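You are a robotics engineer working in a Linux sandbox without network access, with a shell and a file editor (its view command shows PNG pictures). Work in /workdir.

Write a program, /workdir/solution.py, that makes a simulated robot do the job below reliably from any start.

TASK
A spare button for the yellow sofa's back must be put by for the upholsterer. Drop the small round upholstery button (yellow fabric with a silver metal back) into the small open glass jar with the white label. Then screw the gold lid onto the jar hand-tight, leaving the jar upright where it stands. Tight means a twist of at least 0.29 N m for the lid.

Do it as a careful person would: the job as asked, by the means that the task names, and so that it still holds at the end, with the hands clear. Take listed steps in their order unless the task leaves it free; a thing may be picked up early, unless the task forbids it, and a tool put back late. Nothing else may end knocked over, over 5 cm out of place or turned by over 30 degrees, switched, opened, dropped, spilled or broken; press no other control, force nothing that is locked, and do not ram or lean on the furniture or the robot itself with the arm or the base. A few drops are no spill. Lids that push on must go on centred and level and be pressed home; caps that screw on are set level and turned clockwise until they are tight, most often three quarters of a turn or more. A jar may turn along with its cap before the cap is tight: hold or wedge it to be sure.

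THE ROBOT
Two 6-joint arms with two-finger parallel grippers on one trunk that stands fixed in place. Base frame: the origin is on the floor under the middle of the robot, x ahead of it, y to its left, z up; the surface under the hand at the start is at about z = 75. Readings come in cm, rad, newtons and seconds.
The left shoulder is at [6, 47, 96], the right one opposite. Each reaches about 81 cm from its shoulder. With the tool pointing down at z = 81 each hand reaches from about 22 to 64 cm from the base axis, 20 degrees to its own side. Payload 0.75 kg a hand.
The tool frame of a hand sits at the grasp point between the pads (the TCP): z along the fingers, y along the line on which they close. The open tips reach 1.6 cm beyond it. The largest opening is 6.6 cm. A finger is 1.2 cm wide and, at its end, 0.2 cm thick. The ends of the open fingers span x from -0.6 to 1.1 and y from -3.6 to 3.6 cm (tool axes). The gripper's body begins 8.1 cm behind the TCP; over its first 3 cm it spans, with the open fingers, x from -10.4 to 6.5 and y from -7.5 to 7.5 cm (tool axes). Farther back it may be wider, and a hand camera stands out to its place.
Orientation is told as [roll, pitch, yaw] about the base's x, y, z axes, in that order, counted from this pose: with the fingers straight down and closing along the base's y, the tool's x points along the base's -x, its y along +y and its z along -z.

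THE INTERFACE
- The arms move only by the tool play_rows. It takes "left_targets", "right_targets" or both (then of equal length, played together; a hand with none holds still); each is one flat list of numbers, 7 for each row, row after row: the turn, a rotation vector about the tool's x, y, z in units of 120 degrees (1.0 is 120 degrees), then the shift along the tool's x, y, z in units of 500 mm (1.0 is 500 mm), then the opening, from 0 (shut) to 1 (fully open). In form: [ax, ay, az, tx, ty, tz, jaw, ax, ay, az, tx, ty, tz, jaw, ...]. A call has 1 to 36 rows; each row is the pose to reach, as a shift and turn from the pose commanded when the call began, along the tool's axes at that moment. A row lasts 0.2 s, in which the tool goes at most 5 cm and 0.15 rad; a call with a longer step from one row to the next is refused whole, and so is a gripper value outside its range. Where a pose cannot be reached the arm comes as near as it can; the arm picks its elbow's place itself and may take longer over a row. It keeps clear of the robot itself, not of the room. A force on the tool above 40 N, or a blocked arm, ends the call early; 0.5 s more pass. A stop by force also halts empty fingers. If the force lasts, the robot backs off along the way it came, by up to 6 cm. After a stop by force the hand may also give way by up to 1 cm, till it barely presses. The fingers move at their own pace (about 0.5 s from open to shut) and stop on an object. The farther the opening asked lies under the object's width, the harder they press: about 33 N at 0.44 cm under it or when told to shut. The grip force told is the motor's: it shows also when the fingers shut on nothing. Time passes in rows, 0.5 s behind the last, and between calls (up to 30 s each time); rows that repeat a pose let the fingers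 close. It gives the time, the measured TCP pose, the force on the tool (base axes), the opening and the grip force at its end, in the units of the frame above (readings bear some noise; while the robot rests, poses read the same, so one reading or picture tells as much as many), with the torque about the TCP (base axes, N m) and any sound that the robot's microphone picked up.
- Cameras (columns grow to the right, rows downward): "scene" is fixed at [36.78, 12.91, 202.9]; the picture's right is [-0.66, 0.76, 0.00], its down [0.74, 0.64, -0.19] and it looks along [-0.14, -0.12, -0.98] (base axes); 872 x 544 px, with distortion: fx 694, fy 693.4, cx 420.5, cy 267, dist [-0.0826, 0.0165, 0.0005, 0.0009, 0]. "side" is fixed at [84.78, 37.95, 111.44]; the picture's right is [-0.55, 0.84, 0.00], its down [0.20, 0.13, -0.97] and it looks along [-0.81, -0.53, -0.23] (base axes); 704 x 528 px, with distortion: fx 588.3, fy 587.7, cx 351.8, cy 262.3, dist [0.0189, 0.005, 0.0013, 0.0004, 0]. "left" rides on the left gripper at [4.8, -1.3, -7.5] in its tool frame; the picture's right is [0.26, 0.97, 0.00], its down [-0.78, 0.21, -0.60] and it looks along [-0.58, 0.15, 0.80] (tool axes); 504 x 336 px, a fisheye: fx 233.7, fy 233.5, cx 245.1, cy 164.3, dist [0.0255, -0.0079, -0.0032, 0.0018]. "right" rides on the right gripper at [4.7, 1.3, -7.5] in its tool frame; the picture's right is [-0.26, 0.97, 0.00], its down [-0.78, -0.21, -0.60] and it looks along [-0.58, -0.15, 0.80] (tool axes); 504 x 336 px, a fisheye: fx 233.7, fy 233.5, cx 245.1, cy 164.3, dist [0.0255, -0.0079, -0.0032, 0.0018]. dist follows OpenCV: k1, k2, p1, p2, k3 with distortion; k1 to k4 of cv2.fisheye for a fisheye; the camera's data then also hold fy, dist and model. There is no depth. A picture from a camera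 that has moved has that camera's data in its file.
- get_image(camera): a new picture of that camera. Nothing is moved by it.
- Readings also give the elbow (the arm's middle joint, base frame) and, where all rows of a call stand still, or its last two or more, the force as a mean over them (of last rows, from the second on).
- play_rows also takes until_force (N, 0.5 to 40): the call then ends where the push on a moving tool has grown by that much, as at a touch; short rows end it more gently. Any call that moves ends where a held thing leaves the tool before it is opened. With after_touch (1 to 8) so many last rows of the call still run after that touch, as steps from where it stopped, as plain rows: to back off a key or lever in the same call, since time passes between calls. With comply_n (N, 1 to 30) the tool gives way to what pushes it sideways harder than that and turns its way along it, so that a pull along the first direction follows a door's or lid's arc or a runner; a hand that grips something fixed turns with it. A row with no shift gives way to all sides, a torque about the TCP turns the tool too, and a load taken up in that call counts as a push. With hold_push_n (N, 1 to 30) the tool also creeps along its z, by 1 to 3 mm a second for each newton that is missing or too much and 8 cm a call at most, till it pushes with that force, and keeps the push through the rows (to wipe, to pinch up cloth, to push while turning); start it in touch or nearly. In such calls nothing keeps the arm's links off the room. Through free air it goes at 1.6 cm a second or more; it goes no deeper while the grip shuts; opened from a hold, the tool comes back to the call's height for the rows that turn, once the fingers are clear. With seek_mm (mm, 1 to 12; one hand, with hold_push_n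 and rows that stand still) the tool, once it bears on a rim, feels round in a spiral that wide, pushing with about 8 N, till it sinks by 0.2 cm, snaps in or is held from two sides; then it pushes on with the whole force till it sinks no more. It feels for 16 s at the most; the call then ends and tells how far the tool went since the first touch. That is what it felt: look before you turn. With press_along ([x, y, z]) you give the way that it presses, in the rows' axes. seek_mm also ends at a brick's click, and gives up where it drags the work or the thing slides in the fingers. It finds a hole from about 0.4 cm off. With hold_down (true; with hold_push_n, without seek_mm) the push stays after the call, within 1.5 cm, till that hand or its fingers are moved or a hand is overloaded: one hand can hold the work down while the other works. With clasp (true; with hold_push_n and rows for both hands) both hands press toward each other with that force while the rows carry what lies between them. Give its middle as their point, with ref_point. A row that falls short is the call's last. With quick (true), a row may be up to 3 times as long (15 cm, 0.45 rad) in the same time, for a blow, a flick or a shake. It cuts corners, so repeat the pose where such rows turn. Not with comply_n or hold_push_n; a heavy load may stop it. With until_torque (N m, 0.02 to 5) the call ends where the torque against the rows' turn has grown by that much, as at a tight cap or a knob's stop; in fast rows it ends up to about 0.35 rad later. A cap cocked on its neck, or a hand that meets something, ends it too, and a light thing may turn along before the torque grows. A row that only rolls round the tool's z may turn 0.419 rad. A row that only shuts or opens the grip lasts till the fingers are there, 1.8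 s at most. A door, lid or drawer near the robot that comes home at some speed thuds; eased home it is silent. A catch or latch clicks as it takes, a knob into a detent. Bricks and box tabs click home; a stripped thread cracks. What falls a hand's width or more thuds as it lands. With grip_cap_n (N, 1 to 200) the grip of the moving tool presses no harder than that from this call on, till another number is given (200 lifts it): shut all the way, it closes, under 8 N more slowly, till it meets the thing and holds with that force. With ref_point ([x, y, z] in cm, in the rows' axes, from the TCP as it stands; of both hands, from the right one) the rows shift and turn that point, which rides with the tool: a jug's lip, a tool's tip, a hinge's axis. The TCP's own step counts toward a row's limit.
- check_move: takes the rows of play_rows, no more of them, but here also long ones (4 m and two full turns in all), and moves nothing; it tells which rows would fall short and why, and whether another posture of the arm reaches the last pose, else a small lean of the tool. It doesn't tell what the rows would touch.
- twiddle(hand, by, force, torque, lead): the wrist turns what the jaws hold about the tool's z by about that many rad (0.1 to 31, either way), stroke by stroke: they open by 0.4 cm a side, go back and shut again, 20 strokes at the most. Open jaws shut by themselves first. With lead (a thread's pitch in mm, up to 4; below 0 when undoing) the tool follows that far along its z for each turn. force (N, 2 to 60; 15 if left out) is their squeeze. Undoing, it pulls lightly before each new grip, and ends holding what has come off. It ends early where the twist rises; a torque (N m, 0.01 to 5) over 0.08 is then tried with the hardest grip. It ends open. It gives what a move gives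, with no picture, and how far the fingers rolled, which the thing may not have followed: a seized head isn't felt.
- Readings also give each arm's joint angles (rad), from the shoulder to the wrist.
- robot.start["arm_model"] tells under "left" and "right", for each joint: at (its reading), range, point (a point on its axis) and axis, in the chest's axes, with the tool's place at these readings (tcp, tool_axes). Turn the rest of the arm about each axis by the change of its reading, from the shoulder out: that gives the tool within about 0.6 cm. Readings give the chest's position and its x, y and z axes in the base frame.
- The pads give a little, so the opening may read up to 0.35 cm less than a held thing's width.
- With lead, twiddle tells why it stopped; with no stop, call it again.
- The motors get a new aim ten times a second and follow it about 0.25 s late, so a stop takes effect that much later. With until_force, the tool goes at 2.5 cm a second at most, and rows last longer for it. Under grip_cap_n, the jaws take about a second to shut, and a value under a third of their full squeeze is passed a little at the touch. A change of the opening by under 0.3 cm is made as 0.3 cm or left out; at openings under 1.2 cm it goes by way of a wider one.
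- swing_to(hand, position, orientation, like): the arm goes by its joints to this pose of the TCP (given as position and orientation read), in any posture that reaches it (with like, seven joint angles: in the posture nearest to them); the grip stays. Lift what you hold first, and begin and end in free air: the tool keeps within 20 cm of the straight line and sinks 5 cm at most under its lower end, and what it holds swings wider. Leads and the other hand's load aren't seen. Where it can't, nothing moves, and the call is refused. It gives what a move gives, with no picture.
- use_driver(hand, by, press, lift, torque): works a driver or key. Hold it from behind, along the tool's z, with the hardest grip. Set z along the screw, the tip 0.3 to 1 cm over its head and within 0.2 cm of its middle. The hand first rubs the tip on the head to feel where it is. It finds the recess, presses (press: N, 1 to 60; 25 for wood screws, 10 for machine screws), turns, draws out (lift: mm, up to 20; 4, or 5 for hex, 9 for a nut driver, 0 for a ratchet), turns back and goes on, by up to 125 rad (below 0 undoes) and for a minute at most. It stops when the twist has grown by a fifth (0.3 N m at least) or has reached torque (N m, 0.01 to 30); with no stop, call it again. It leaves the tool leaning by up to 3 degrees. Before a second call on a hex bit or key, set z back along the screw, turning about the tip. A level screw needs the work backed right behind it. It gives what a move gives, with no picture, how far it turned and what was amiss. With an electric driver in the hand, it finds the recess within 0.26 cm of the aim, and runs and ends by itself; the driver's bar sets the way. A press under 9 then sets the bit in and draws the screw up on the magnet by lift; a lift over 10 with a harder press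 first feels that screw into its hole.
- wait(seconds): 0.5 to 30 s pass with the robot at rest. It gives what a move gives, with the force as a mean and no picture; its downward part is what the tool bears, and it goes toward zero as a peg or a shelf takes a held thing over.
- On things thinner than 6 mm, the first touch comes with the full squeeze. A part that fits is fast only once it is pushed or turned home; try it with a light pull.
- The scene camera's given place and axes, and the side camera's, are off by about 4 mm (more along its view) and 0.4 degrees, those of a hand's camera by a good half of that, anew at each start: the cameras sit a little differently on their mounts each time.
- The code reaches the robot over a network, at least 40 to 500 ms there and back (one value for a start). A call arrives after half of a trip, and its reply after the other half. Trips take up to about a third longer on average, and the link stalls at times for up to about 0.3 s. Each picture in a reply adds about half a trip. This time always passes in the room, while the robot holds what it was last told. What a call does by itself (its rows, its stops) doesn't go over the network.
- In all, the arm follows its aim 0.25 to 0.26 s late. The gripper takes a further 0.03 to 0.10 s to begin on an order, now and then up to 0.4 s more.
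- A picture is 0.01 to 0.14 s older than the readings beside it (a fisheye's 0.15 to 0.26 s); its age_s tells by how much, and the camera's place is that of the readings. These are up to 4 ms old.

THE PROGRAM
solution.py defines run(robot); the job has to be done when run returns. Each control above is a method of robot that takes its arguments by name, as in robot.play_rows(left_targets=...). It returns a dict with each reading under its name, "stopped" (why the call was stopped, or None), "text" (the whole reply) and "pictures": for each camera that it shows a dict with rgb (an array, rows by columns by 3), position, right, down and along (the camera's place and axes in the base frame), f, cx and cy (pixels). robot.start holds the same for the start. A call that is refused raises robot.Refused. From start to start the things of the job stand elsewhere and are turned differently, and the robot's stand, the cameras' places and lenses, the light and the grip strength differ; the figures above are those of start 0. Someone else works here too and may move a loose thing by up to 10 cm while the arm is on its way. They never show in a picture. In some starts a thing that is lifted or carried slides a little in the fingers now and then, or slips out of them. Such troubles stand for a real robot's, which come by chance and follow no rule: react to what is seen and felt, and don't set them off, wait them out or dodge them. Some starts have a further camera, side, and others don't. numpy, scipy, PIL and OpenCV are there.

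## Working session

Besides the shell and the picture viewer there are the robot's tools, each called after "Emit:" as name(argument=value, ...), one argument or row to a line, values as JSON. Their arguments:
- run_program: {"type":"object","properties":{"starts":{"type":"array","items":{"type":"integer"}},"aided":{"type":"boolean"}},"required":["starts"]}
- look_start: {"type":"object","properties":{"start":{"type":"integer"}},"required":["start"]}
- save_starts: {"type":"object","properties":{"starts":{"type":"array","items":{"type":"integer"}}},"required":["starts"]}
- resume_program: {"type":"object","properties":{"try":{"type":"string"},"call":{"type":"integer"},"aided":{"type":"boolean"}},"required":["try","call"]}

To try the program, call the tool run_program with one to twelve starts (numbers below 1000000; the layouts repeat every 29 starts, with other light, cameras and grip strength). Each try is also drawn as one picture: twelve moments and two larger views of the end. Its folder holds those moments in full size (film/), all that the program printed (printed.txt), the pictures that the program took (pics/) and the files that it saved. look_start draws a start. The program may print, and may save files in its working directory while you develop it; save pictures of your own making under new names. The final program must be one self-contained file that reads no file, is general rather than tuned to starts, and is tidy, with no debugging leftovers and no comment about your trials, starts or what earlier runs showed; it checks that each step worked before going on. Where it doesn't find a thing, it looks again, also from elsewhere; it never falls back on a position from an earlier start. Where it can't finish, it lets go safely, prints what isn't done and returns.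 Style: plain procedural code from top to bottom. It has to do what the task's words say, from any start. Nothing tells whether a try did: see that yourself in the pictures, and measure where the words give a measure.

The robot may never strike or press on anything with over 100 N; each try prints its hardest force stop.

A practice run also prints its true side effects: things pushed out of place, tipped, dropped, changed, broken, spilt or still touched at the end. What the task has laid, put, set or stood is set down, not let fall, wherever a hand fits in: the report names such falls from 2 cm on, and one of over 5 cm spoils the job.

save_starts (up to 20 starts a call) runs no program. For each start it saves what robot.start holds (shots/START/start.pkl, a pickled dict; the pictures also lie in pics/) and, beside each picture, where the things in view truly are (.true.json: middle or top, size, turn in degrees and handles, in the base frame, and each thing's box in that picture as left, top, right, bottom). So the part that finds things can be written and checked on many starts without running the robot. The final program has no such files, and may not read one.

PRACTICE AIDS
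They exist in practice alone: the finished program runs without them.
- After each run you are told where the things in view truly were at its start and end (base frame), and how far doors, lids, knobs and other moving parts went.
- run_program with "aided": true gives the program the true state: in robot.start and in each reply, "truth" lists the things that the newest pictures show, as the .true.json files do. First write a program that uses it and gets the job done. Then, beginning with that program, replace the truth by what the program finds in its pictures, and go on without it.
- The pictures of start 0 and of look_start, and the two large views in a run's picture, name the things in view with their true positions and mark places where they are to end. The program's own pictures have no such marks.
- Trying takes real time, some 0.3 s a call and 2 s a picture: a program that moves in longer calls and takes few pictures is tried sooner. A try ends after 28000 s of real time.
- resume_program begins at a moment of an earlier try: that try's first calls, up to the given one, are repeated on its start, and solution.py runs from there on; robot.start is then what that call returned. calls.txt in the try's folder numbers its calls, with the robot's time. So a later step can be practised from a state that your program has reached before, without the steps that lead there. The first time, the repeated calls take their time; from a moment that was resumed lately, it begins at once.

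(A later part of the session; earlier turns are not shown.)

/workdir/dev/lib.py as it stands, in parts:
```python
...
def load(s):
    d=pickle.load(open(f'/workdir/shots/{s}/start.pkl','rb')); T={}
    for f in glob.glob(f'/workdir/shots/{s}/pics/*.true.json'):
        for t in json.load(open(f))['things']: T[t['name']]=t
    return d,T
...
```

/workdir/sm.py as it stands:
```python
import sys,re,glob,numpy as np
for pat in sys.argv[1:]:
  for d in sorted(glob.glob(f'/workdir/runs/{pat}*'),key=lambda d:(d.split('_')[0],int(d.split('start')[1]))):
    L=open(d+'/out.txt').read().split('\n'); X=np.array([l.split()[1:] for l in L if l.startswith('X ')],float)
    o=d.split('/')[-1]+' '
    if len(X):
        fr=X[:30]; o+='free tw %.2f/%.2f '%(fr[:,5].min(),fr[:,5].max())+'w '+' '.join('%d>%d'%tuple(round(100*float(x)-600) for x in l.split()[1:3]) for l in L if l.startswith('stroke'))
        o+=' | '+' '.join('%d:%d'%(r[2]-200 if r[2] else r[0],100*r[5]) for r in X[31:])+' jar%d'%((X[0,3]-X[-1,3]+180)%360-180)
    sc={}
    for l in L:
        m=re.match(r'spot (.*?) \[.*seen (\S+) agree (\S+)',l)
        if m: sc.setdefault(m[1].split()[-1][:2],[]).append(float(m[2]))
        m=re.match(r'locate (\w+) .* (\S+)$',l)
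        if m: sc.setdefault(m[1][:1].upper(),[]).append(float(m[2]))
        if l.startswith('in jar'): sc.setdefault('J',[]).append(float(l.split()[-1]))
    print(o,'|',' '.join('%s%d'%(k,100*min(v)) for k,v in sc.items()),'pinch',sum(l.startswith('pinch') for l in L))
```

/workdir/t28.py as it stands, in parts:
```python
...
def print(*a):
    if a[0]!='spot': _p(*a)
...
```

Emit:
run_program(
  starts=[0,2,3,4,5,7,8,9],
  aided=true,
)

```text
start 0: the program ran to its end; ended at 394 s after 223 calls; force stops 0; side effects: none; picture: runs/021_start0/film.png
truly, at the start (base frame, cm): upholstery button middle [34.4, 15.3, 75.8], turned -17.0 degrees; button jar middle [36.0, 1.7, 79.6], turned -120.0 degrees; lid middle [35.0, -17.0, 75.7], turned -90.0 degrees; spare sofa leg middle [60.0, -11.0, 87.9], turned -86.0 degrees; spare corner block middle [60.0, -11.0, 76.9], turned -86.0 degrees; fabric swatch middle [59.6, 7.9, 75.1], its own corners [[53.4, 14.8, 75.2], [52.8, 1.8, 75.1], [65.7, 1.1, 75.1], [66.3, 14.1, 75.1]], 100% lying open
truly, at the end (base frame, cm): upholstery button middle [35.1, 1.9, 76.2], turned 22.0 degrees; button jar middle [35.1, 1.4, 79.6], turned -119.0 degrees; fabric swatch middle [59.6, 39.9, 75.1], its own corners [[53.6, 47.0, 75.1], [52.6, 34.1, 75.1], [65.5, 32.9, 75.1], [66.5, 45.8, 75.2]], 100% lying open; armrest cover middle [63.0, -38.4, 76.5], its own corners [[50.6, -22.7, 76.5], [50.7, -52.1, 76.5], [73.4, -53.1, 76.9], [73.4, -23.9, 76.6]], 100% lying open; pressing board middle [62.8, -38.0, 75.7], turned -90.0 degrees
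!seat [ 0.04 -0.05  1.48] [0.  0.  1.4]
!tight 4 271.0 [0.05 0.04 0.17 0.29 0.52 0.75]
!end [35.06  1.08 84.11] [0.  1.9]

start 2: the program ran to its end; ended at 357 s after 238 calls; force stops 0; side effects: none; picture: runs/021_start2/film.png
truly, at the start (base frame, cm): upholstery button middle [47.3, 1.8, 75.8], turned -8.0 degrees; button jar middle [35.5, 1.1, 79.6], turned -103.0 degrees; lid middle [40.0, -12.0, 75.7], turned -90.0 degrees; spare sofa leg middle [65.0, -6.0, 87.9], turned -86.0 degrees; fabric swatch middle [64.6, 12.9, 75.1], its own corners [[58.4, 19.8, 75.2], [57.8, 6.8, 75.1], [70.7, 6.1, 75.1], [71.3, 19.1, 75.1]], 100% lying open
truly, at the end (base frame, cm): upholstery button middle [34.1, 0.0, 76.2], turned 55.0 degrees; button jar middle [34.5, -0.1, 79.6], turned -108.0 degrees
truly, parts that move: sewing drawer slides from 0 (shut) to 320 (open) mm: 0 at the start, 0 to 0 on the way, 0 at the end
!seat [-0.06 -0.04  1.47] [0.  0.  1.4]
!tight 5 271.0 [0.34 0.31 0.48 0.29 0.47 0.63]
!end [34.54 -0.34 84.03] [-0.14  2.56]

start 3: the program ran to its end; ended at 405 s after 287 calls; force stops 0; side effects: none; picture: runs/021_start3/film.png
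truly, at the start (base frame, cm): upholstery button middle [51.0, 7.5, 75.8], turned -62.0 degrees; button jar middle [36.6, 9.8, 79.6], turned 1.0 degrees; lid middle [40.0, -12.0, 75.7], turned -90.0 degrees; spare sofa leg middle [65.0, -6.0, 87.9], turned -86.0 degrees; fabric swatch middle [64.6, 12.9, 75.1], its own corners [[58.4, 19.7, 75.2], [57.8, 6.8, 75.1], [70.7, 6.1, 75.1], [71.3, 19.0, 75.1]], 100% lying open; fabric swatch middle [64.6, 28.9, 75.1], its own corners [[57.9, 35.3, 75.1], [58.3, 22.4, 75.1], [71.2, 22.6, 75.1], [70.8, 35.5, 75.1]], 100% lying open; spare corner block middle [65.0, -6.0, 76.9], turned -86.0 degrees; sewing drawer middle [52.0, 24.7, 63.7], slid to 0.0 (shut 0.0, open 32.0)
truly, at the end (base frame, cm): upholstery button middle [33.3, 7.4, 76.2], turned -81.0 degrees; button jar middle [32.9, 6.9, 79.6], turned 10.0 degrees; lid middle [32.9, 6.9, 83.9], turned 88.0 degrees; fabric swatch middle [64.6, 44.9, 75.1], its own corners [[58.6, 52.0, 75.1], [57.6, 39.0, 75.1], [70.5, 37.9, 75.1], [71.5, 50.8, 75.2]], 100% lying open
truly, parts that move: sewing drawer slides from 0 (shut) to 320 (open) mm: 0 at the start, 0 to 0 on the way, 0 at the end; dial turns from 0 (shut) to 355 (open) degrees: 0 at the start, 0 to 0 on the way, 0 at the end; sticky lint roll turns from 0 (shut) to 360 (open) degrees: -0 at the start, -0 to -0 on the way, -0 at the end; linen drawer slides from 0 (shut) to 320 (open) mm: 0 at the start, 0 to 0 on the way, 0 at the end
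!Trouble: the button does not show where it should
!Trouble: the button is not in the fingers
!seat [-0.01 -0.01  1.49] [0.  0.  1.4]
!tight 5 271.0 [0.18 0.34 0.5  0.5  0.6  0.54]
!end [31.38  6.8  84.09] [-0.94  1.5 ]

start 4: the program ran to its end; ended at 316 s after 229 calls; force stops 0; side effects: none; picture: runs/021_start4/film.png
truly, at the start (base frame, cm): upholstery button middle [43.8, 10.3, 75.8], turned 86.0 degrees; button jar middle [39.2, -4.8, 79.6], turned 99.0 degrees; lid middle [30.0, -12.0, 75.7], turned -90.0 degrees; spare sofa leg middle [55.0, -6.0, 87.9], turned -86.0 degrees; fabric swatch middle [54.6, 12.9, 75.1], its own corners [[48.4, 19.7, 75.2], [47.8, 6.8, 75.1], [60.7, 6.1, 75.1], [61.3, 19.1, 75.1]], 100% lying open
truly, at the end (base frame, cm): upholstery button middle [38.5, -5.6, 76.2], turned 32.0 degrees; button jar middle [38.9, -6.2, 79.6], turned 91.0 degrees; fabric swatch middle [54.6, 44.9, 75.1], its own corners [[48.6, 52.0, 75.1], [47.6, 39.0, 75.1], [60.5, 37.9, 75.1], [61.5, 50.8, 75.2]], 100% lying open; armrest cover middle [58.0, -33.4, 76.5], its own corners [[45.6, -17.7, 76.5], [45.7, -47.1, 76.5], [68.4, -48.1, 76.9], [68.4, -18.9, 76.6]], 100% lying open; fabric swatch middle [54.6, 28.9, 75.1], its own corners [[47.9, 35.3, 75.1], [48.3, 22.4, 75.1], [61.2, 22.6, 75.1], [60.8, 35.5, 75.1]], 100% lying open; pressing board middle [57.8, -33.0, 75.7], turned -90.0 degrees; fabric swatch middle [54.6, 60.9, 75.1], its own corners [[47.8, 67.2, 75.1], [48.4, 54.3, 75.1], [61.3, 54.7, 75.1], [60.7, 67.6, 75.1]], 100% lying open; lid middle [38.9, -6.2, 83.9], turned -31.0 degrees; iron middle [57.0, -67.0, 83.2], turned -90.0 degrees
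truly, parts that move: dial turns from 0 (shut) to 355 (open) degrees: 0 at the start, 0 to 0 on the way, 0 at the end
!seat [-0.01 -0.05  1.49] [0.  0.  1.4]
!tight 4 271.0 [0.11 0.26 0.39 0.42 0.34 0.77]
!end [37.78 -4.94 83.92] [-0.26 -0.1 ]

start 5: the program ran to its end; ended at 383 s after 275 calls; force stops 0; side effects: none; picture: runs/021_start5/film.png
truly, at the start (base frame, cm): upholstery button middle [50.2, 3.0, 75.8], turned -177.0 degrees; button jar middle [32.6, -7.9, 79.6], turned 152.0 degrees; lid middle [40.0, -17.0, 75.7], turned -90.0 degrees; spare sofa leg middle [65.0, -11.0, 87.9], turned -86.0 degrees; fabric swatch middle [64.6, 7.9, 75.1], its own corners [[58.4, 14.8, 75.2], [57.8, 1.8, 75.1], [70.7, 1.1, 75.1], [71.3, 14.1, 75.1]], 100% lying open; fabric swatch middle [64.6, 23.9, 75.1], its own corners [[57.9, 30.3, 75.1], [58.3, 17.4, 75.1], [71.2, 17.6, 75.1], [70.8, 30.5, 75.1]], 100% lying open
truly, at the end (base frame, cm): upholstery button middle [32.2, -10.2, 76.2], turned 162.0 degrees; button jar middle [32.4, -10.7, 79.6], turned 150.0 degrees; lid middle [32.4, -10.7, 83.9], turned 36.0 degrees; fabric swatch middle [64.6, 39.9, 75.1], its own corners [[58.6, 47.0, 75.1], [57.6, 34.1, 75.1], [70.5, 32.9, 75.1], [71.5, 45.8, 75.2]], 100% lying open
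truly, parts that move: dial turns from 0 (shut) to 355 (open) degrees: 0 at the start, 0 to 0 on the way, 0 at the end
!Trouble: the ring is not where it was seen
!seat [-0.09  0.01  1.46] [0.  0.  1.4]
!tight 5 263.0 [0.44 0.4  0.21 0.33 0.32 0.77]
!end [ 32.33 -10.86  84.17] [-0.65  1.46]

start 7: the program ran to its end; ended at 249 s after 161 calls; force stops 0; side effects: button jar tipped; button jar was pushed out of place; button jar was dropped, not set down; picture: runs/021_start7/film.png
truly, at the start (base frame, cm): upholstery button middle [44.0, 8.0, 75.8], turned 134.0 degrees; button jar middle [31.8, 7.0, 79.6], turned -86.0 degrees; lid middle [40.0, -12.0, 75.7], turned -90.0 degrees; spare sofa leg middle [65.0, -6.0, 87.9], turned -86.0 degrees; spare corner block middle [65.0, -6.0, 76.9], turned -86.0 degrees
truly, at the end (base frame, cm): upholstery button middle [22.8, 3.6, 5.4], turned -144.0 degrees; button jar middle [46.2, 20.7, 3.4], turned -92.0 degrees; lid middle [40.0, -12.1, 75.7], turned -90.0 degrees; fabric swatch middle [64.6, 44.9, 75.1], its own corners [[58.6, 52.0, 75.1], [57.6, 39.0, 75.1], [70.5, 37.9, 75.1], [71.5, 50.8, 75.2]], 100% lying open
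truly, parts that move: sewing drawer slides from 0 (shut) to 320 (open) mm: 0 at the start, 0 to 0 on the way, 0 at the end
!Trouble: the ring does not show where it should
!Trouble: the ring is nowhere to be seen
!Trouble: the ring is nowhere to be seen
!Trouble: the ring is nowhere to be seen
!Trouble: the ring is nowhere to be seen
!Trouble: the ring is nowhere to be seen
!Trouble: the ring is nowhere to be seen
Not done: the lid is not screwed on tight

start 8: the program ran to its end; ended at 288 s after 202 calls; force stops 0; side effects: none; picture: runs/021_start8/film.png
truly, at the start (base frame, cm): upholstery button middle [32.2, 17.4, 75.8], turned 145.0 degrees; button jar middle [52.5, 3.8, 79.6], turned 114.0 degrees; lid middle [40.0, -12.0, 75.7], turned -90.0 degrees; spare sofa leg middle [65.0, -6.0, 87.9], turned -86.0 degrees
truly, at the end (base frame, cm): upholstery button middle [52.3, 2.0, 76.2], turned -154.0 degrees; button jar middle [52.7, 1.9, 79.6], turned 139.0 degrees; fabric swatch middle [64.6, 44.9, 75.1], its own corners [[58.6, 52.0, 75.1], [57.6, 39.0, 75.1], [70.5, 37.9, 75.1], [71.5, 50.8, 75.2]], 100% lying open
truly, parts that move: sewing drawer slides from 0 (shut) to 320 (open) mm: 0 at the start, 0 to 0 on the way, 0 at the end; dial turns from 0 (shut) to 355 (open) degrees: 0 at the start, 0 to 0 on the way, 0 at the end; sticky lint roll turns from 0 (shut) to 360 (open) degrees: -0 at the start, -0 to -0 on the way, -0 at the end
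!Trouble: the button does not show where it should
!seat [-0.04  0.03  1.47] [0.  0.  1.4]
!Trouble: the lid could not be gripped again
Not done: the lid is not screwed on tight

start 9: the program ran to its end; ended at 204 s after 126 calls; force stops 0; side effects: none; picture: runs/021_start9/film.png
truly, at the start (base frame, cm): upholstery button middle [30.4, -2.2, 75.8], turned 75.0 degrees; button jar middle [45.7, -8.4, 79.6], turned -80.0 degrees; lid middle [35.0, -17.0, 75.7], turned -90.0 degrees; spare sofa leg middle [60.0, -11.0, 87.9], turned -86.0 degrees; fabric swatch middle [59.6, 7.9, 75.1], its own corners [[53.4, 14.7, 75.2], [52.8, 1.8, 75.1], [65.7, 1.1, 75.1], [66.3, 14.0, 75.1]], 100% lying open
truly, at the end (base frame, cm): upholstery button middle [32.5, -7.4, 75.6], turned 98.0 degrees; button jar middle [45.7, -8.4, 79.6], turned -80.0 degrees; lid middle [35.0, -17.0, 75.7], turned -90.0 degrees; fabric swatch middle [59.6, 39.9, 75.1], its own corners [[53.6, 47.0, 75.1], [52.6, 34.0, 75.1], [65.5, 32.9, 75.1], [66.5, 45.8, 75.2]], 100% lying open; armrest cover middle [63.0, -38.4, 76.5], its own corners [[50.6, -22.7, 76.5], [50.7, -52.1, 76.5], [73.4, -53.1, 76.9], [73.4, -23.9, 76.6]], 100% lying open; fabric swatch middle [59.6, 55.9, 75.1], its own corners [[52.8, 62.2, 75.1], [53.4, 49.3, 75.1], [66.3, 49.7, 75.1], [65.7, 62.6, 75.1]], 100% lying open; pressing board middle [62.8, -38.0, 75.7], turned -90.0 degrees; fabric swatch middle [59.6, 23.9, 75.1], its own corners [[52.9, 30.3, 75.1], [53.3, 17.4, 75.1], [66.2, 17.6, 75.1], [65.8, 30.5, 75.1]], 100% lying open
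!Trouble: the button is not in the fingers
!Trouble: the button is not in the fingers
!Trouble: the ring is not where it was seen
!Trouble: the button is not in the fingers
!Trouble: the button is nowhere to be seen
!Trouble: the button is nowhere to be seen
!Trouble: the button is nowhere to be seen
!Trouble: the button is nowhere to be seen
Not done: the button is not in the jar
Not done: the lid is not screwed on tight
```

```bash
cd /workdir && python3 sm.py 021; grep -n 'Trouble' runs/021_start7/out.txt | head -1; python3 show.py 021_start7 66 100 | cut -c1-200
```

```text
021_start0 free tw -0.31/0.26 w 54>54 54>54 55>55 54>54 55>55 | 42:4 51:17 57:28 64:52 71:75 jar0 | R78 B99 ri76 bu100 J84 L100 ab77 be99 pinch 1
021_start2 free tw -0.23/0.14 w 54>54 54>54 54>54 54>54 54>38 54>45 | 42:3 48:15 55:27 59:34 62:31 63:48 64:28 68:47 71:63 jar8 | R92 B100 ri96 bu83 J84 L100 ab82 be89 pinch 1
021_start3 free tw -0.33/0.13 w 52>52 52>52 52>52 52>52 52>36 34>26 | 43:4 50:18 57:34 63:50 69:50 71:60 71:54 jar3 | R91 B84 ri70 bu7 J87 L100 ab74 be97 pinch 3
021_start4 free tw -0.29/0.09 w 53>51 54>53 53>53 54>53 53>37 | 40:2 47:11 54:26 60:39 66:42 70:34 71:77 jar12 | R96 B94 ri78 bu91 J89 L100 ab85 be99 pinch 1
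021_start5 free tw -0.26/0.17 w 55>54 55>55 54>34 57>55 57>47 54>41 | 23:17 31:-1 38:-2 45:11 52:27 58:38 62:44 62:40 63:21 62:33 62:32 63:77 jar9 | R83 B98 ri81 bu98 J91 L100 ab82 be95 pinch 1
021_start7  | R8 B98 ri39 bu99 J80 L100 ab88 pinch 1
021_start8 free tw -0.13/0.09 w 53>53 53>53 |  jar0 | R55 B87 ri78 bu7 J71 L87 ab71 be99 pinch 2
021_start9  | R99 B35 ri95 bu96 pinch 0
174:!Trouble: the ring does not show where it should
#66 r4 p[40.17 -12.01 79.21] F-7,-8,5 T-0.23 w6.61 g0
#67 r3 p[40.2 -11.87 78.84] F-8,-9,4 T0.12 w6.61 g0
#68 r3 p[40.12 -12.22 78.59] F-1,-3,4 T0.14 w6.61 g0
#69 r3 p[40.19 -12.01 78.67] F-4,-6,-0 T-0.15 w6.61 g0
#70 r4 p[40.13 -11.98 77.72] F1,2,5 T-0.27 w6.61 g0
#71 r3 p[40.05 -11.99 77.2] F-7,-9,6 T-0.16 w6.61 g0
#72 r3 p[40.12 -12.03 76.91] F-5,-8,6 T-0.18 w6.61 g0
#73 pic right lid from above [39.89 -11.91 75.86] d [-0. 0.07 0.07] tilt [-0.39 1.57] seen 0.92 agree 0.51
#74 r1 p[40.11 -11.98 76.9] F-5,-7,6 T-0.04 w5.67 g33 l[40.0 -12.0 75.8]y-90t0
#75 r5 p[39.97 -11.99 78.72] F1,-1,-9 T0.22 w5.67 g33 l[39.9 -12.0 77.6]y-90t0
#76 r8 p[38.39 -12.03 92.21] F2,2,-8 T0.09 w5.67 g33 l[38.2 -12.1 91.1]y-90t1
#77 pic left ring [30.77 7.01 82.78] d [0.8 0.84 -0.25] tilt [-0.06 0.4] seen 0.94 agree 0.59
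offset left [0. -0.54 0.58 3.06 0.59 0.4] res [-0.01 -0.03 0.32]
#78 l4 p[33.48 10.07 79.56] F4,-2,5 T-0.31 w6.61 g0 l[38.3 -12.0 91.2]y-90t0
#79 l5 p[32.78 9.59 79.41] F15,-8,-11 T-0.3 w6.61 g0 l[38.3 -12.0 91.3]y-90t0
#80 l8 p[32.21 8.91 79.56] F16,-9,-10 T-0.32 w6.61 g0 u[31.4 7.4 76.3]y162t0 j[31.5 6.8 79.7]y-92t0
#81 pic left ring [30.36 6.76 82.81] d [0.59 0.49 -0.23] tilt [-0.43 0.31] seen 0.96 agree 0.60
offset left [0.01 -0.56 0.62 3.06 0.57 0.49] res [0.01 -0.37 0.23]
pinch miss [0.13 0.09 -0.27]
#82 l1 p[32.09 8.82 79.57] F14,-9,-10 T-0.08 w0.0 g25 u[22.8 3.5 5.4]y-144t1 j[30.3 5.4 3.6]y-86t86 l[38.3 -12.0 91.4]y-90t0 heard: thud, thud, thud, thud
#83 l1 p[32.12 8.81 79.54] F8,-5,-2 T-0.16 w0.0 g26 u[22.8 3.6 5.4]y-144t0 j[45.8 10.7 3.5]y88t89 heard: thud
#84 l1 p[32.12 8.8 79.54] F-2,1,0 T0.26 w6.61 g0 j[46.1 18.0 3.4]y86t90 l[38.3 -12.0 91.5]y-90t0
#85 pic left ring [32.2 6.72 80.77] d [-0.9 -0.03 -0.53] tilt [8.02 2.01] seen 0.39 agree 0.10
!Trouble: the ring does not show where it should
#86 l1 p[32.11 8.8 79.55] F-1,1,-1 T0.22 w6.61 g0 j[46.2 20.7 3.4]y-92t90 l[38.3 -11.9 91.5]y-90t0
#87 l9 p[36.69 12.64 91.2] F-1,0,-7 T0.19 w6.61 g0 l[38.3 -11.9 91.6]y-90t0
#88 l26 p[30.52 43.11 103.38] F11,-4,6 T-0.01 w6.61 g0 l[38.3 -11.9 91.7]y-90t0
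#89 r3 p[38.59 -11.87 92.22] F2,2,6 T-0.16 w5.67 g33 l[38.4 -11.9 91.1]y-90t1
#90 r1 p[40.16 -12.22 92.17] F-9,-12,-2 T0.18 w5.67 g33 l[40.0 -12.2 91.0]y-90t0
#91 r15 p[40.16 -12.07 84.21] F1,2,5 T-0.2 w5.67 g33 l[40.0 -12.1 83.1]y-90t1
#92 r9 p[40.13 -12.0 80.35] F0,2,7 T-0.26 w5.67 g33 l[40.0 -12.0 79.2]y-90t0
#93 r6 p[40.17 -11.98 78.43] F0,2,5 T-0.24 w5.67 g34 l[40.1 -12.0 77.3]y-90t0
#94 r4 p[40.12 -12.0 77.54] F1,2,6 T-0.25 w5.67 g33 l[40.0 -12.0 76.4]y-90t0
#95 r3 p[40.18 -11.82 77.14] F-6,-10,5 T-0.24 w5.67 g33 l[40.0 -11.8 76.0]y-90t0
#96 r3 p[40.08 -12.08 76.88] F3,2,5 T0.03 w5.67 g33 l[40.0 -12.1 75.8]y-90t0
#97 r1 p[40.04 -12.06 76.88] F-1,-0,0 T-0.03 w6.61 g0 l[40.0 -12.1 75.7]y-90t0
#98 r9 p[38.32 -12.11 92.14] F-1,-0,-8 T0.17 w6.61 g0
#99 r14 p[30.2 -42.68 102.93] F11,4,2 T-0.02 w6.61 g0
#100 pic scene
locate ring scene [54.25 -19.5 82.8] 0.10730486
```

```bash
cd /workdir && cat > jm.py <<'E'
import sys,pickle,numpy as np
# calls at which a thing moved
L=pickle.load(open(f'/workdir/runs/{sys.argv[1]}/log.pkl','rb')); nm={'j':'button jar','u':'upholstery button','l':'lid'}[sys.argv[2] if len(sys.argv)>2 else 'j']; p=None
for i,(name,kw,r,rd,ar) in enumerate(L):
    for t in r.get('truth',[]):
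        if t['name']==nm:
            c=np.array(t['centre'])
            if p is None or np.linalg.norm(c-p)>0.35: print(i,'L' if 'left_targets' in kw else 'R' if 'right_targets' in kw else name,c,t['yaw'],t['tilt'],r.get('left_grip_width'),r.get('right_grip_width'),end=' | '); p=c
print()
E
python3 jm.py 021_start3; python3 jm.py 021_start5;  python3 jm.py 021_start8; python3 jm.py 021_start4
```

```text
0 start [36.6  9.8 79.6] 1.0 0 6.6 6.6 | 122 L [34.5  8.  79.6] 16.0 0 0.0 5.68 | 150 L [34.1  7.8 79.7] 13.0 0 6.52 5.68 | 217 R [33.8  7.6 79.7] 14.0 1 6.5 5.68 | 250 R [33.4  7.5 79.6] 5.0 0 6.36 5.6 | 252 R [33.   7.  79.7] 13.0 0 6.02 6.6 | 
0 start [32.6 -7.9 79.6] 152.0 0 6.6 6.6 | 117 L [32.7 -8.3 79.7] 157.0 0 6.47 5.64 | 163 L [32.6 -8.7 79.7] 161.0 0 6.55 5.62 | 187 R [32.6 -9.1 79.7] 161.0 0 6.51 5.56 | 194 R [32.5 -9.5 79.7] 156.0 0 6.27 6.57 | 229 L [32.5 -9.9 79.7] 159.0 0 6.6 5.59 | 253 L [ 32.4 -10.3  79.7] 158.0 1 6.6 5.6 | 258 R [ 32.5 -10.7  79.7] 152.0 0 6.42 5.56 | 
0 start [52.5  3.8 79.6] 114.0 0 6.59 6.59 | 98 L [52.6  3.2 79.6] 123.0 0 6.56 5.63 | 100 L [52.5  2.8 79.7] 130.0 0 6.11 5.63 | 107 L [52.7  2.4 79.6] 137.0 0 6.59 5.63 | 159 R [52.7  2.  79.7] 137.0 1 6.53 5.66 | 172 R [53.   2.3 79.7] 138.0 0 6.5 0.0 | 184 R [53.3  2.8 80. ] 139.0 9 6.46 0.0 | 186 R [52.8  2.1 79.9] 138.0 6 6.46 6.59 | 194 R [53.2  2.5 80. ] 139.0 12 6.43 0.0 | 200 R [52.8  1.8 79.7] 139.0 0 6.59 6.59 | 
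0 start [39.2 -4.8 79.6] 99.0 0 6.6 6.6 | 83 L [39.3 -5.2 79.7] 104.0 1 6.6 5.62 | 142 R [39.2 -5.6 79.7] 102.0 1 6.53 5.66 | 213 R [39.  -5.9 79.7] 96.0 0 6.42 5.66 | 
```

```bash
cd /workdir && ls && cat mk.sh && cat src/10_head.py src/20_geom.py
```

```text
__pycache__
crop.py
dev
jm.py
mk.sh
mont.py
pics
res.py
runs
shots
show.py
sm.py
solution.py
src
src_v1
src_v2
start0
t1.py
t10.py
t11.py
t12.py
t13.py
t14.py
t15.py
t16.py
t17.py
t18.py
t19.py
t2.py
t20.py
t21.py
t22.py
t23.py
t24.py
t25.py
t26.py
t27.py
t28.py
t29.py
t3.py
t30.py
t31.py
t32.py
t33.py
t34.py
t35.py
t36.py
t37.py
t38.py
t4.py
t5.py
t6.py
t7.py
t8.py
t9.py
tab.py
v
#!/bin/sh
# dev build; "./mk.sh final" strips the dev lines and the wrapper
cd /workdir
if [ "$1" = final ]; then cat src/*.py | grep -v '#dev$' > solution.py; else cat src/*.py $1 dev/wrap.py > solution.py; fi
python3 -m py_compile solution.py && wc -l solution.py
"""Drop the upholstery button into the glass jar and screw the gold lid on.

Lengths are in cm, angles in rad, forces in N. Places are in the base frame.
"""
import cv2
import numpy as np
from scipy.optimize import least_squares
from scipy.spatial.transform import Rotation

HANDS = ("left", "right")
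UP = np.array([0.0, 0.0, 1.0])
FLAT = np.array([1.0, 1.0, 0.0])
DEG = np.pi / 180

# The arms
TOOL_DOWN = np.diag([-1.0, 1.0, -1.0])
JOINTS = [0, 1, 3, 4, 5, 6]
# Friction holds a joint still while its aim leads it by less than these angles, back or ahead.
DEAD_BAND = np.array([[-0.12, -1.65, -0.5, -0.35, -0.45, -0.3], [0.12, 0.55, 0.5, 0.35, 0.3, 0.3]]) * DEG
STIFFNESS = np.array([60, 130, 220, 12, 37, 11])  # N m per rad
OFFSET_SPREAD = np.array([0.8, 1.0, 1.4, 2.3, 1.8, 3.2]) * DEG
WRIST = 20.0
PARK = {"left": [30.0, 42.0, 103.0], "right": [30.0, -42.0, 103.0]}
LOOKOUTS = [("left", [27.0, 12.0, 98.0]), ("right", [27.0, -12.0, 98.0])]
PLATE_FRONT, PLATE_TOP = 18.5, 83.5

# The grippers, in their tool frame
OPENING = 6.6
TIPS = np.array([0.4, 0.0, 1.6])
FINGER_OUTLINE = np.array([[1.44, 1.59, -1.4], [0.91, 0.0, 1.6], [-0.12, 0.0, 1.6], [-1.11, 0.24, -1.4]])
GRIPPER = np.array([[x, y, -8.5] for x in (-3.0, 3.4) for y in (-7.5, -4.0, 0.0, 4.0, 7.5)]
                   + [[x, y, -4.5] for x in (-2.4, 2.9) for y in (-6.5, 6.5)]
                   + [[6.5, 0, -8], [-7, 0, -10], [-11, 0, -10], [3.4, 0, -15], [3.4, 0, -22]])

# The things
TABLE = 75.0
JAR_RADIUS, JAR_TOP = 3.4, TABLE + 9.3
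HEIGHT = {"ring": TABLE + 7.8, "lid": TABLE + 0.75, "button": TABLE + 0.5}
WIDTH = {"lid": (5.2, 6.0), "button": (0.5, 3.1), "jar": (6.15, 6.7)}
LEAST_SCORE = {"lid": 0.7, "button": 0.65, "ring": 0.5}
SQUEEZE = {"lid": 200, "button": 7, "jar": 200}
TRAVEL = JAR_TOP + 8.0
HOLD_LEAN = 65 * DEG
STROKE, STROKE_STEPS = 60 * DEG, 8
PRESS = -8.0 * UP

arms = {}
readings = {}
progress = {}


class Trouble(Exception):
    """A step could not be done."""


# ---------------------------------------------------------------- geometry

def unit(v):
    return v / (np.linalg.norm(v, axis=-1, keepdims=True) + 1e-12)


def turn(rotvec):
    return Rotation.from_rotvec(rotvec).as_matrix()


def turn_of(matrix):
    return Rotation.from_matrix(matrix).as_rotvec()


def heading(azimuth):
    return np.array([np.cos(azimuth), np.sin(azimuth), 0.0])


def leaning(azimuth, lean):
    """Tool axes with level jaws and the fingers leaning out toward the azimuth."""
    return turn(UP * azimuth) @ turn([0.0, -lean, 0.0]) @ TOOL_DOWN


def maximise(score, middle, spread, first=1500, rounds=20):
    """Population search for the best row of parameters; gives it and its score."""
    rng = np.random.default_rng(0)
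    rows = middle + rng.normal(size=(first, len(middle))) * spread
    rows[0] = middle
    values = score(rows)
    for _ in range(rounds):
        best = np.argsort(-values)[:40]
        rows, values = rows[best], values[best]
        a, b, c = rng.integers(40, size=(3, 50 * len(middle)))
        new = rows[a] + (rows[b] - rows[c]) * rng.uniform(0.05, 0.8, (len(a), 1))
        rows, values = np.vstack([rows, new]), np.r_[values, score(new)]
    return rows[values.argmax()], values.max()


# -------------------------------------------------------------------- arms

def set_up_arms(start):
    readings.clear()
    readings.update(start)
    chest, origin = np.array(start["chest axes"]).T, np.array(start["chest position"])
    for hand in HANDS:
        model = start["arm_model"][hand]
        arms[hand] = {
            "at": np.array(model["at"])[JOINTS],
            "range": np.array(model["range"])[JOINTS],
            "points": np.array(model["point"])[JOINTS] @ chest.T + origin,
            "axes": unit(np.array(model["axis"])[JOINTS] @ chest.T),
            "tcp": chest @ model["tcp"] + origin,
            "tool": turn(turn_of(chest @ np.array(model["tool_axes"]).T)),
            "aim": read_pose(hand),  # the pose that the motors were last told
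            "band": DEAD_BAND,       # as learnt on the way
            "lead": np.zeros(6),     # where each joint's aim lies in that band
            "jaw": 1.0,
            "load": None,            # what it carries, and the pose at which it was taken
            "offset": np.zeros(6),   # the true joint angles less the read ones
            "sightings": [],         # what the offsets are learnt from
            "mount": np.zeros(3),    # the hand camera's true place, seen from the given one
        }


def forward(hand, angles):
    """TCP, tool axes and Jacobian at these joint angles."""
    arm = arms[hand]
    turns = turn(arm["axes"] * (angles - arm["at"])[:, None])
    rot, shift, axes, points = np.eye(3), np.zeros(3), [], []
    for axis, point, joint in zip(arm["axes"], arm["points"], turns):
        axes.append(rot @ axis)
        points.append(rot @ point + shift)
        shift = shift + rot @ (point - joint @ point)
        rot = rot @ joint
    tcp = rot @ arm["tcp"] + shift
    return tcp, rot @ arm["tool"], np.vstack([np.cross(axes, tcp - points).T, np.transpose(axes)])


def inverse(hand, place, axes, angles=None):
    """Joint angles for a pose, near the given ones or the present ones."""
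    if angles is None:
        angles = np.array(readings[hand + "_joint angles"])[JOINTS]
    weight = np.array([1, 1, 1, 20, 20, 20])
    for _ in range(60):
        tcp, tool, jacobian = forward(hand, angles)
        miss = weight * np.r_[place - tcp, turn_of(axes @ tool.T)]
        if np.abs(miss).max() < 1e-3:
            break
        jacobian = jacobian * weight[:, None]
        step = np.linalg.solve(jacobian.T @ jacobian + 0.05 * np.eye(6), jacobian.T @ miss)
        angles = angles + step * min(1.0, 0.4 / np.abs(step).max())
    return angles


def read_pose(hand):
    axes = Rotation.from_euler("xyz", readings[hand + "_orientation"]).as_matrix() @ TOOL_DOWN
    return np.array(readings[hand + "_position"], float), axes


def joints(hand):
    return inverse(hand, *read_pose(hand)) + arms[hand]["offset"]


def pose(hand):
    """The true TCP and tool axes."""
    return forward(hand, joints(hand))[:2]


def shoulder(hand):
    return arms[hand]["points"][1]


def bearing(hand, place):
    away = place - shoulder(hand)
    return np.arctan2(away[1], away[0])


def holds(hand, kind):
    return WIDTH[kind][0] < readings[hand + "_grip_width"] < WIDTH[kind][1] and arms[hand]["jaw"] == 0


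def send(robot, hand, aims, **options):
    """Play motor aims as rows; gives the reason if the call ended early."""
    arm = arms[hand]
    place, axes = arm["aim"]
    rows = []
    for to_place, to_axes in aims:
        rows += [*(turn_of(axes.T @ to_axes) / (120 * DEG)), *(axes.T @ (to_place - place) / 50), arm["jaw"]]
    reply = robot.play_rows(**{hand + "_targets": [float(v) for v in rows]}, **options)
    readings.update(reply)
    stopped = reply["stopped"] or ("out of reach" if "out of reach" in reply["text"] else None)
    arm["aim"] = read_pose(hand) if stopped else aims[-1]
    for carrier in HANDS:
        load = arms[carrier]["load"]
        if load and not holds(carrier, load[0]):
            arms[carrier]["load"] = None
            raise Trouble(f"the {load[0]} is not in the fingers")
    return stopped


def follow(robot, hand, poses, push=None):
    """Lead the tool through true poses across the joints' dead bands; in touch, exert the force `push`."""
    arm = arms[hand]
    angles, lead, aims = joints(hand), arm["lead"], [arm["aim"]]
    for place, axes in poses:
        wanted = inverse(hand, place, axes, angles)
        lead, angles = np.clip(lead + 15 * (wanted - angles), *arm["band"]), wanted
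        strain = 0.0 if push is None else push @ forward(hand, angles)[2][:3] / 100 / STIFFNESS
        if push is not None and push[2] < 0:
            lead[1] = arm["band"][1, 1]
        aims += line(aims[-1], forward(hand, angles - arm["offset"] + lead + strain), 4.8, 0.145)
    for first in range(1, len(aims), 36):
        stopped = send(robot, hand, aims[first:first + 36])
        if stopped:
            break
    found = inverse(hand, *arm["aim"]) + arm["offset"] - joints(hand) - (0 if stopped else strain)
    if push is None and not stopped:
        learn_band(arm, lead, found)
    arm["lead"] = np.clip(found, *arm["band"])
    print('     lag', found / DEG, 'miss', pose(hand)[0] - place)  #dev
    return stopped


def learn_band(arm, lead, found):
    """Shift each edge at which a joint was driven toward the lead that it really took."""
    driven = arm["band"] == lead
    band = np.clip(arm["band"] + 0.7 * driven * (found - lead), DEAD_BAND - 0.8 * DEG, DEAD_BAND + 0.8 * DEG)
    width, usual = band[1] - band[0], DEAD_BAND[1] - DEAD_BAND[0]
    excess = width - np.clip(width, 0.6 * usual, 1.4 * usual)
    arm["band"] = band + driven[::-1] * [excess, -excess]


def line(start, end, step=2.5, turn_step=0.1):
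    """Poses along the straight way from one pose to another."""
    way, swing = end[0] - start[0], turn_of(end[1] @ start[1].T)
    count = int(max(np.linalg.norm(way) / step, np.linalg.norm(swing) / turn_step)) + 1
    return [(start[0] + way * k / count, turn(swing * k / count) @ start[1]) for k in range(1, count + 1)]


def move(robot, hand, place, axes, within=None, step=2.5, tries=6):
    """Go straight to a pose; with `within`, correct until the TCP is that near. Gives the miss."""
    for _ in range(tries if within else 1):
        follow(robot, hand, line(pose(hand), (place, axes), step) + [(place, axes)] * 2)
        at, tool = pose(hand)
        miss = max(np.linalg.norm(at - place), 5 * np.linalg.norm(turn_of(tool @ axes.T)))
        if within and miss < within:
            break
    return miss


def descend(robot, hand, place, axes, within):
    """Come down to a place in ever shorter steps, each of which makes good the last one's drift."""
    for _ in range(8):
        height = pose(hand)[0][2] - place[2]
        move(robot, hand, place + max(0.0, 0.5 * height - 0.15) * UP, axes, step=0.6)
        miss = pose(hand)[0] - place
        if miss[2] < 0.12 and np.linalg.norm(miss[:2]) < within:
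            return
        if readings[hand + "_force"][2] > 14:
            return


def set_jaws(robot, hand, width, **options):
    """Open or shut the fingers; gives the opening that they reach."""
    arms[hand]["jaw"] = width / OPENING
    send(robot, hand, [arms[hand]["aim"]], **options)
    return readings[hand + "_grip_width"]


def posture(hand, place, axes):
    """Joint angles for a pose with the elbow up and the wrist bent forward."""
    angles = inverse(hand, place, axes, np.array([bearing(hand, place), 0.6, 1.2, 0.0, 1.0, 0.0]))
    if angles[4] < 0:
        angles[3:] = angles[3] + np.pi, -angles[4], angles[5] + np.pi
    return (angles + np.pi) % (2 * np.pi) - np.pi


def swing(robot, hand, place, axes):
    """Go by the joints from one pose in free air to another, never straightening the wrist."""
    first, last = joints(hand), posture(hand, place, axes)
    floor = min(pose(hand)[0][2], place[2])
    count = max(len(line(pose(hand), (place, axes))), int(np.abs(last - first).max() / 0.12))
    poses = [forward(hand, angles) for angles in np.linspace(first, last, count + 1)[1:]]
    follow(robot, hand, [(np.maximum(at, [-np.inf, -np.inf, floor]), tool) for at, tool, _ in poses])
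    if np.linalg.norm(pose(hand)[0] - place) > 4:
        raise Trouble(f"the {hand} arm was stopped on its way")


def awkwardness(hand, place, axes, jar=None):
    """Zero for an easy pose; grows near full stretch, a straight wrist, limits, the plate and the jar."""
    stretch = np.linalg.norm(place - WRIST * axes[:, 2] - shoulder(hand))
    if stretch > 60:
        return 10 * stretch
    angles = posture(hand, place, axes) / DEG
    corners = place + GRIPPER @ axes.T
    room = np.maximum(corners[:, 0] - PLATE_FRONT, corners[:, 2] - PLATE_TOP).min()
    if jar is not None:
        aside = np.linalg.norm((corners - jar)[:, :2], axis=1) - JAR_RADIUS
        room = min(room, np.maximum(aside, corners[:, 2] - JAR_TOP).min())
    excess = [(stretch - 53) / 2, 2 * (stretch - 56), (30 - angles[4]) / 6,
              (np.abs(angles).max() - 145) / 5, 2 * (3 - room)]
    return (np.maximum(excess, 0) ** 2).sum()
```

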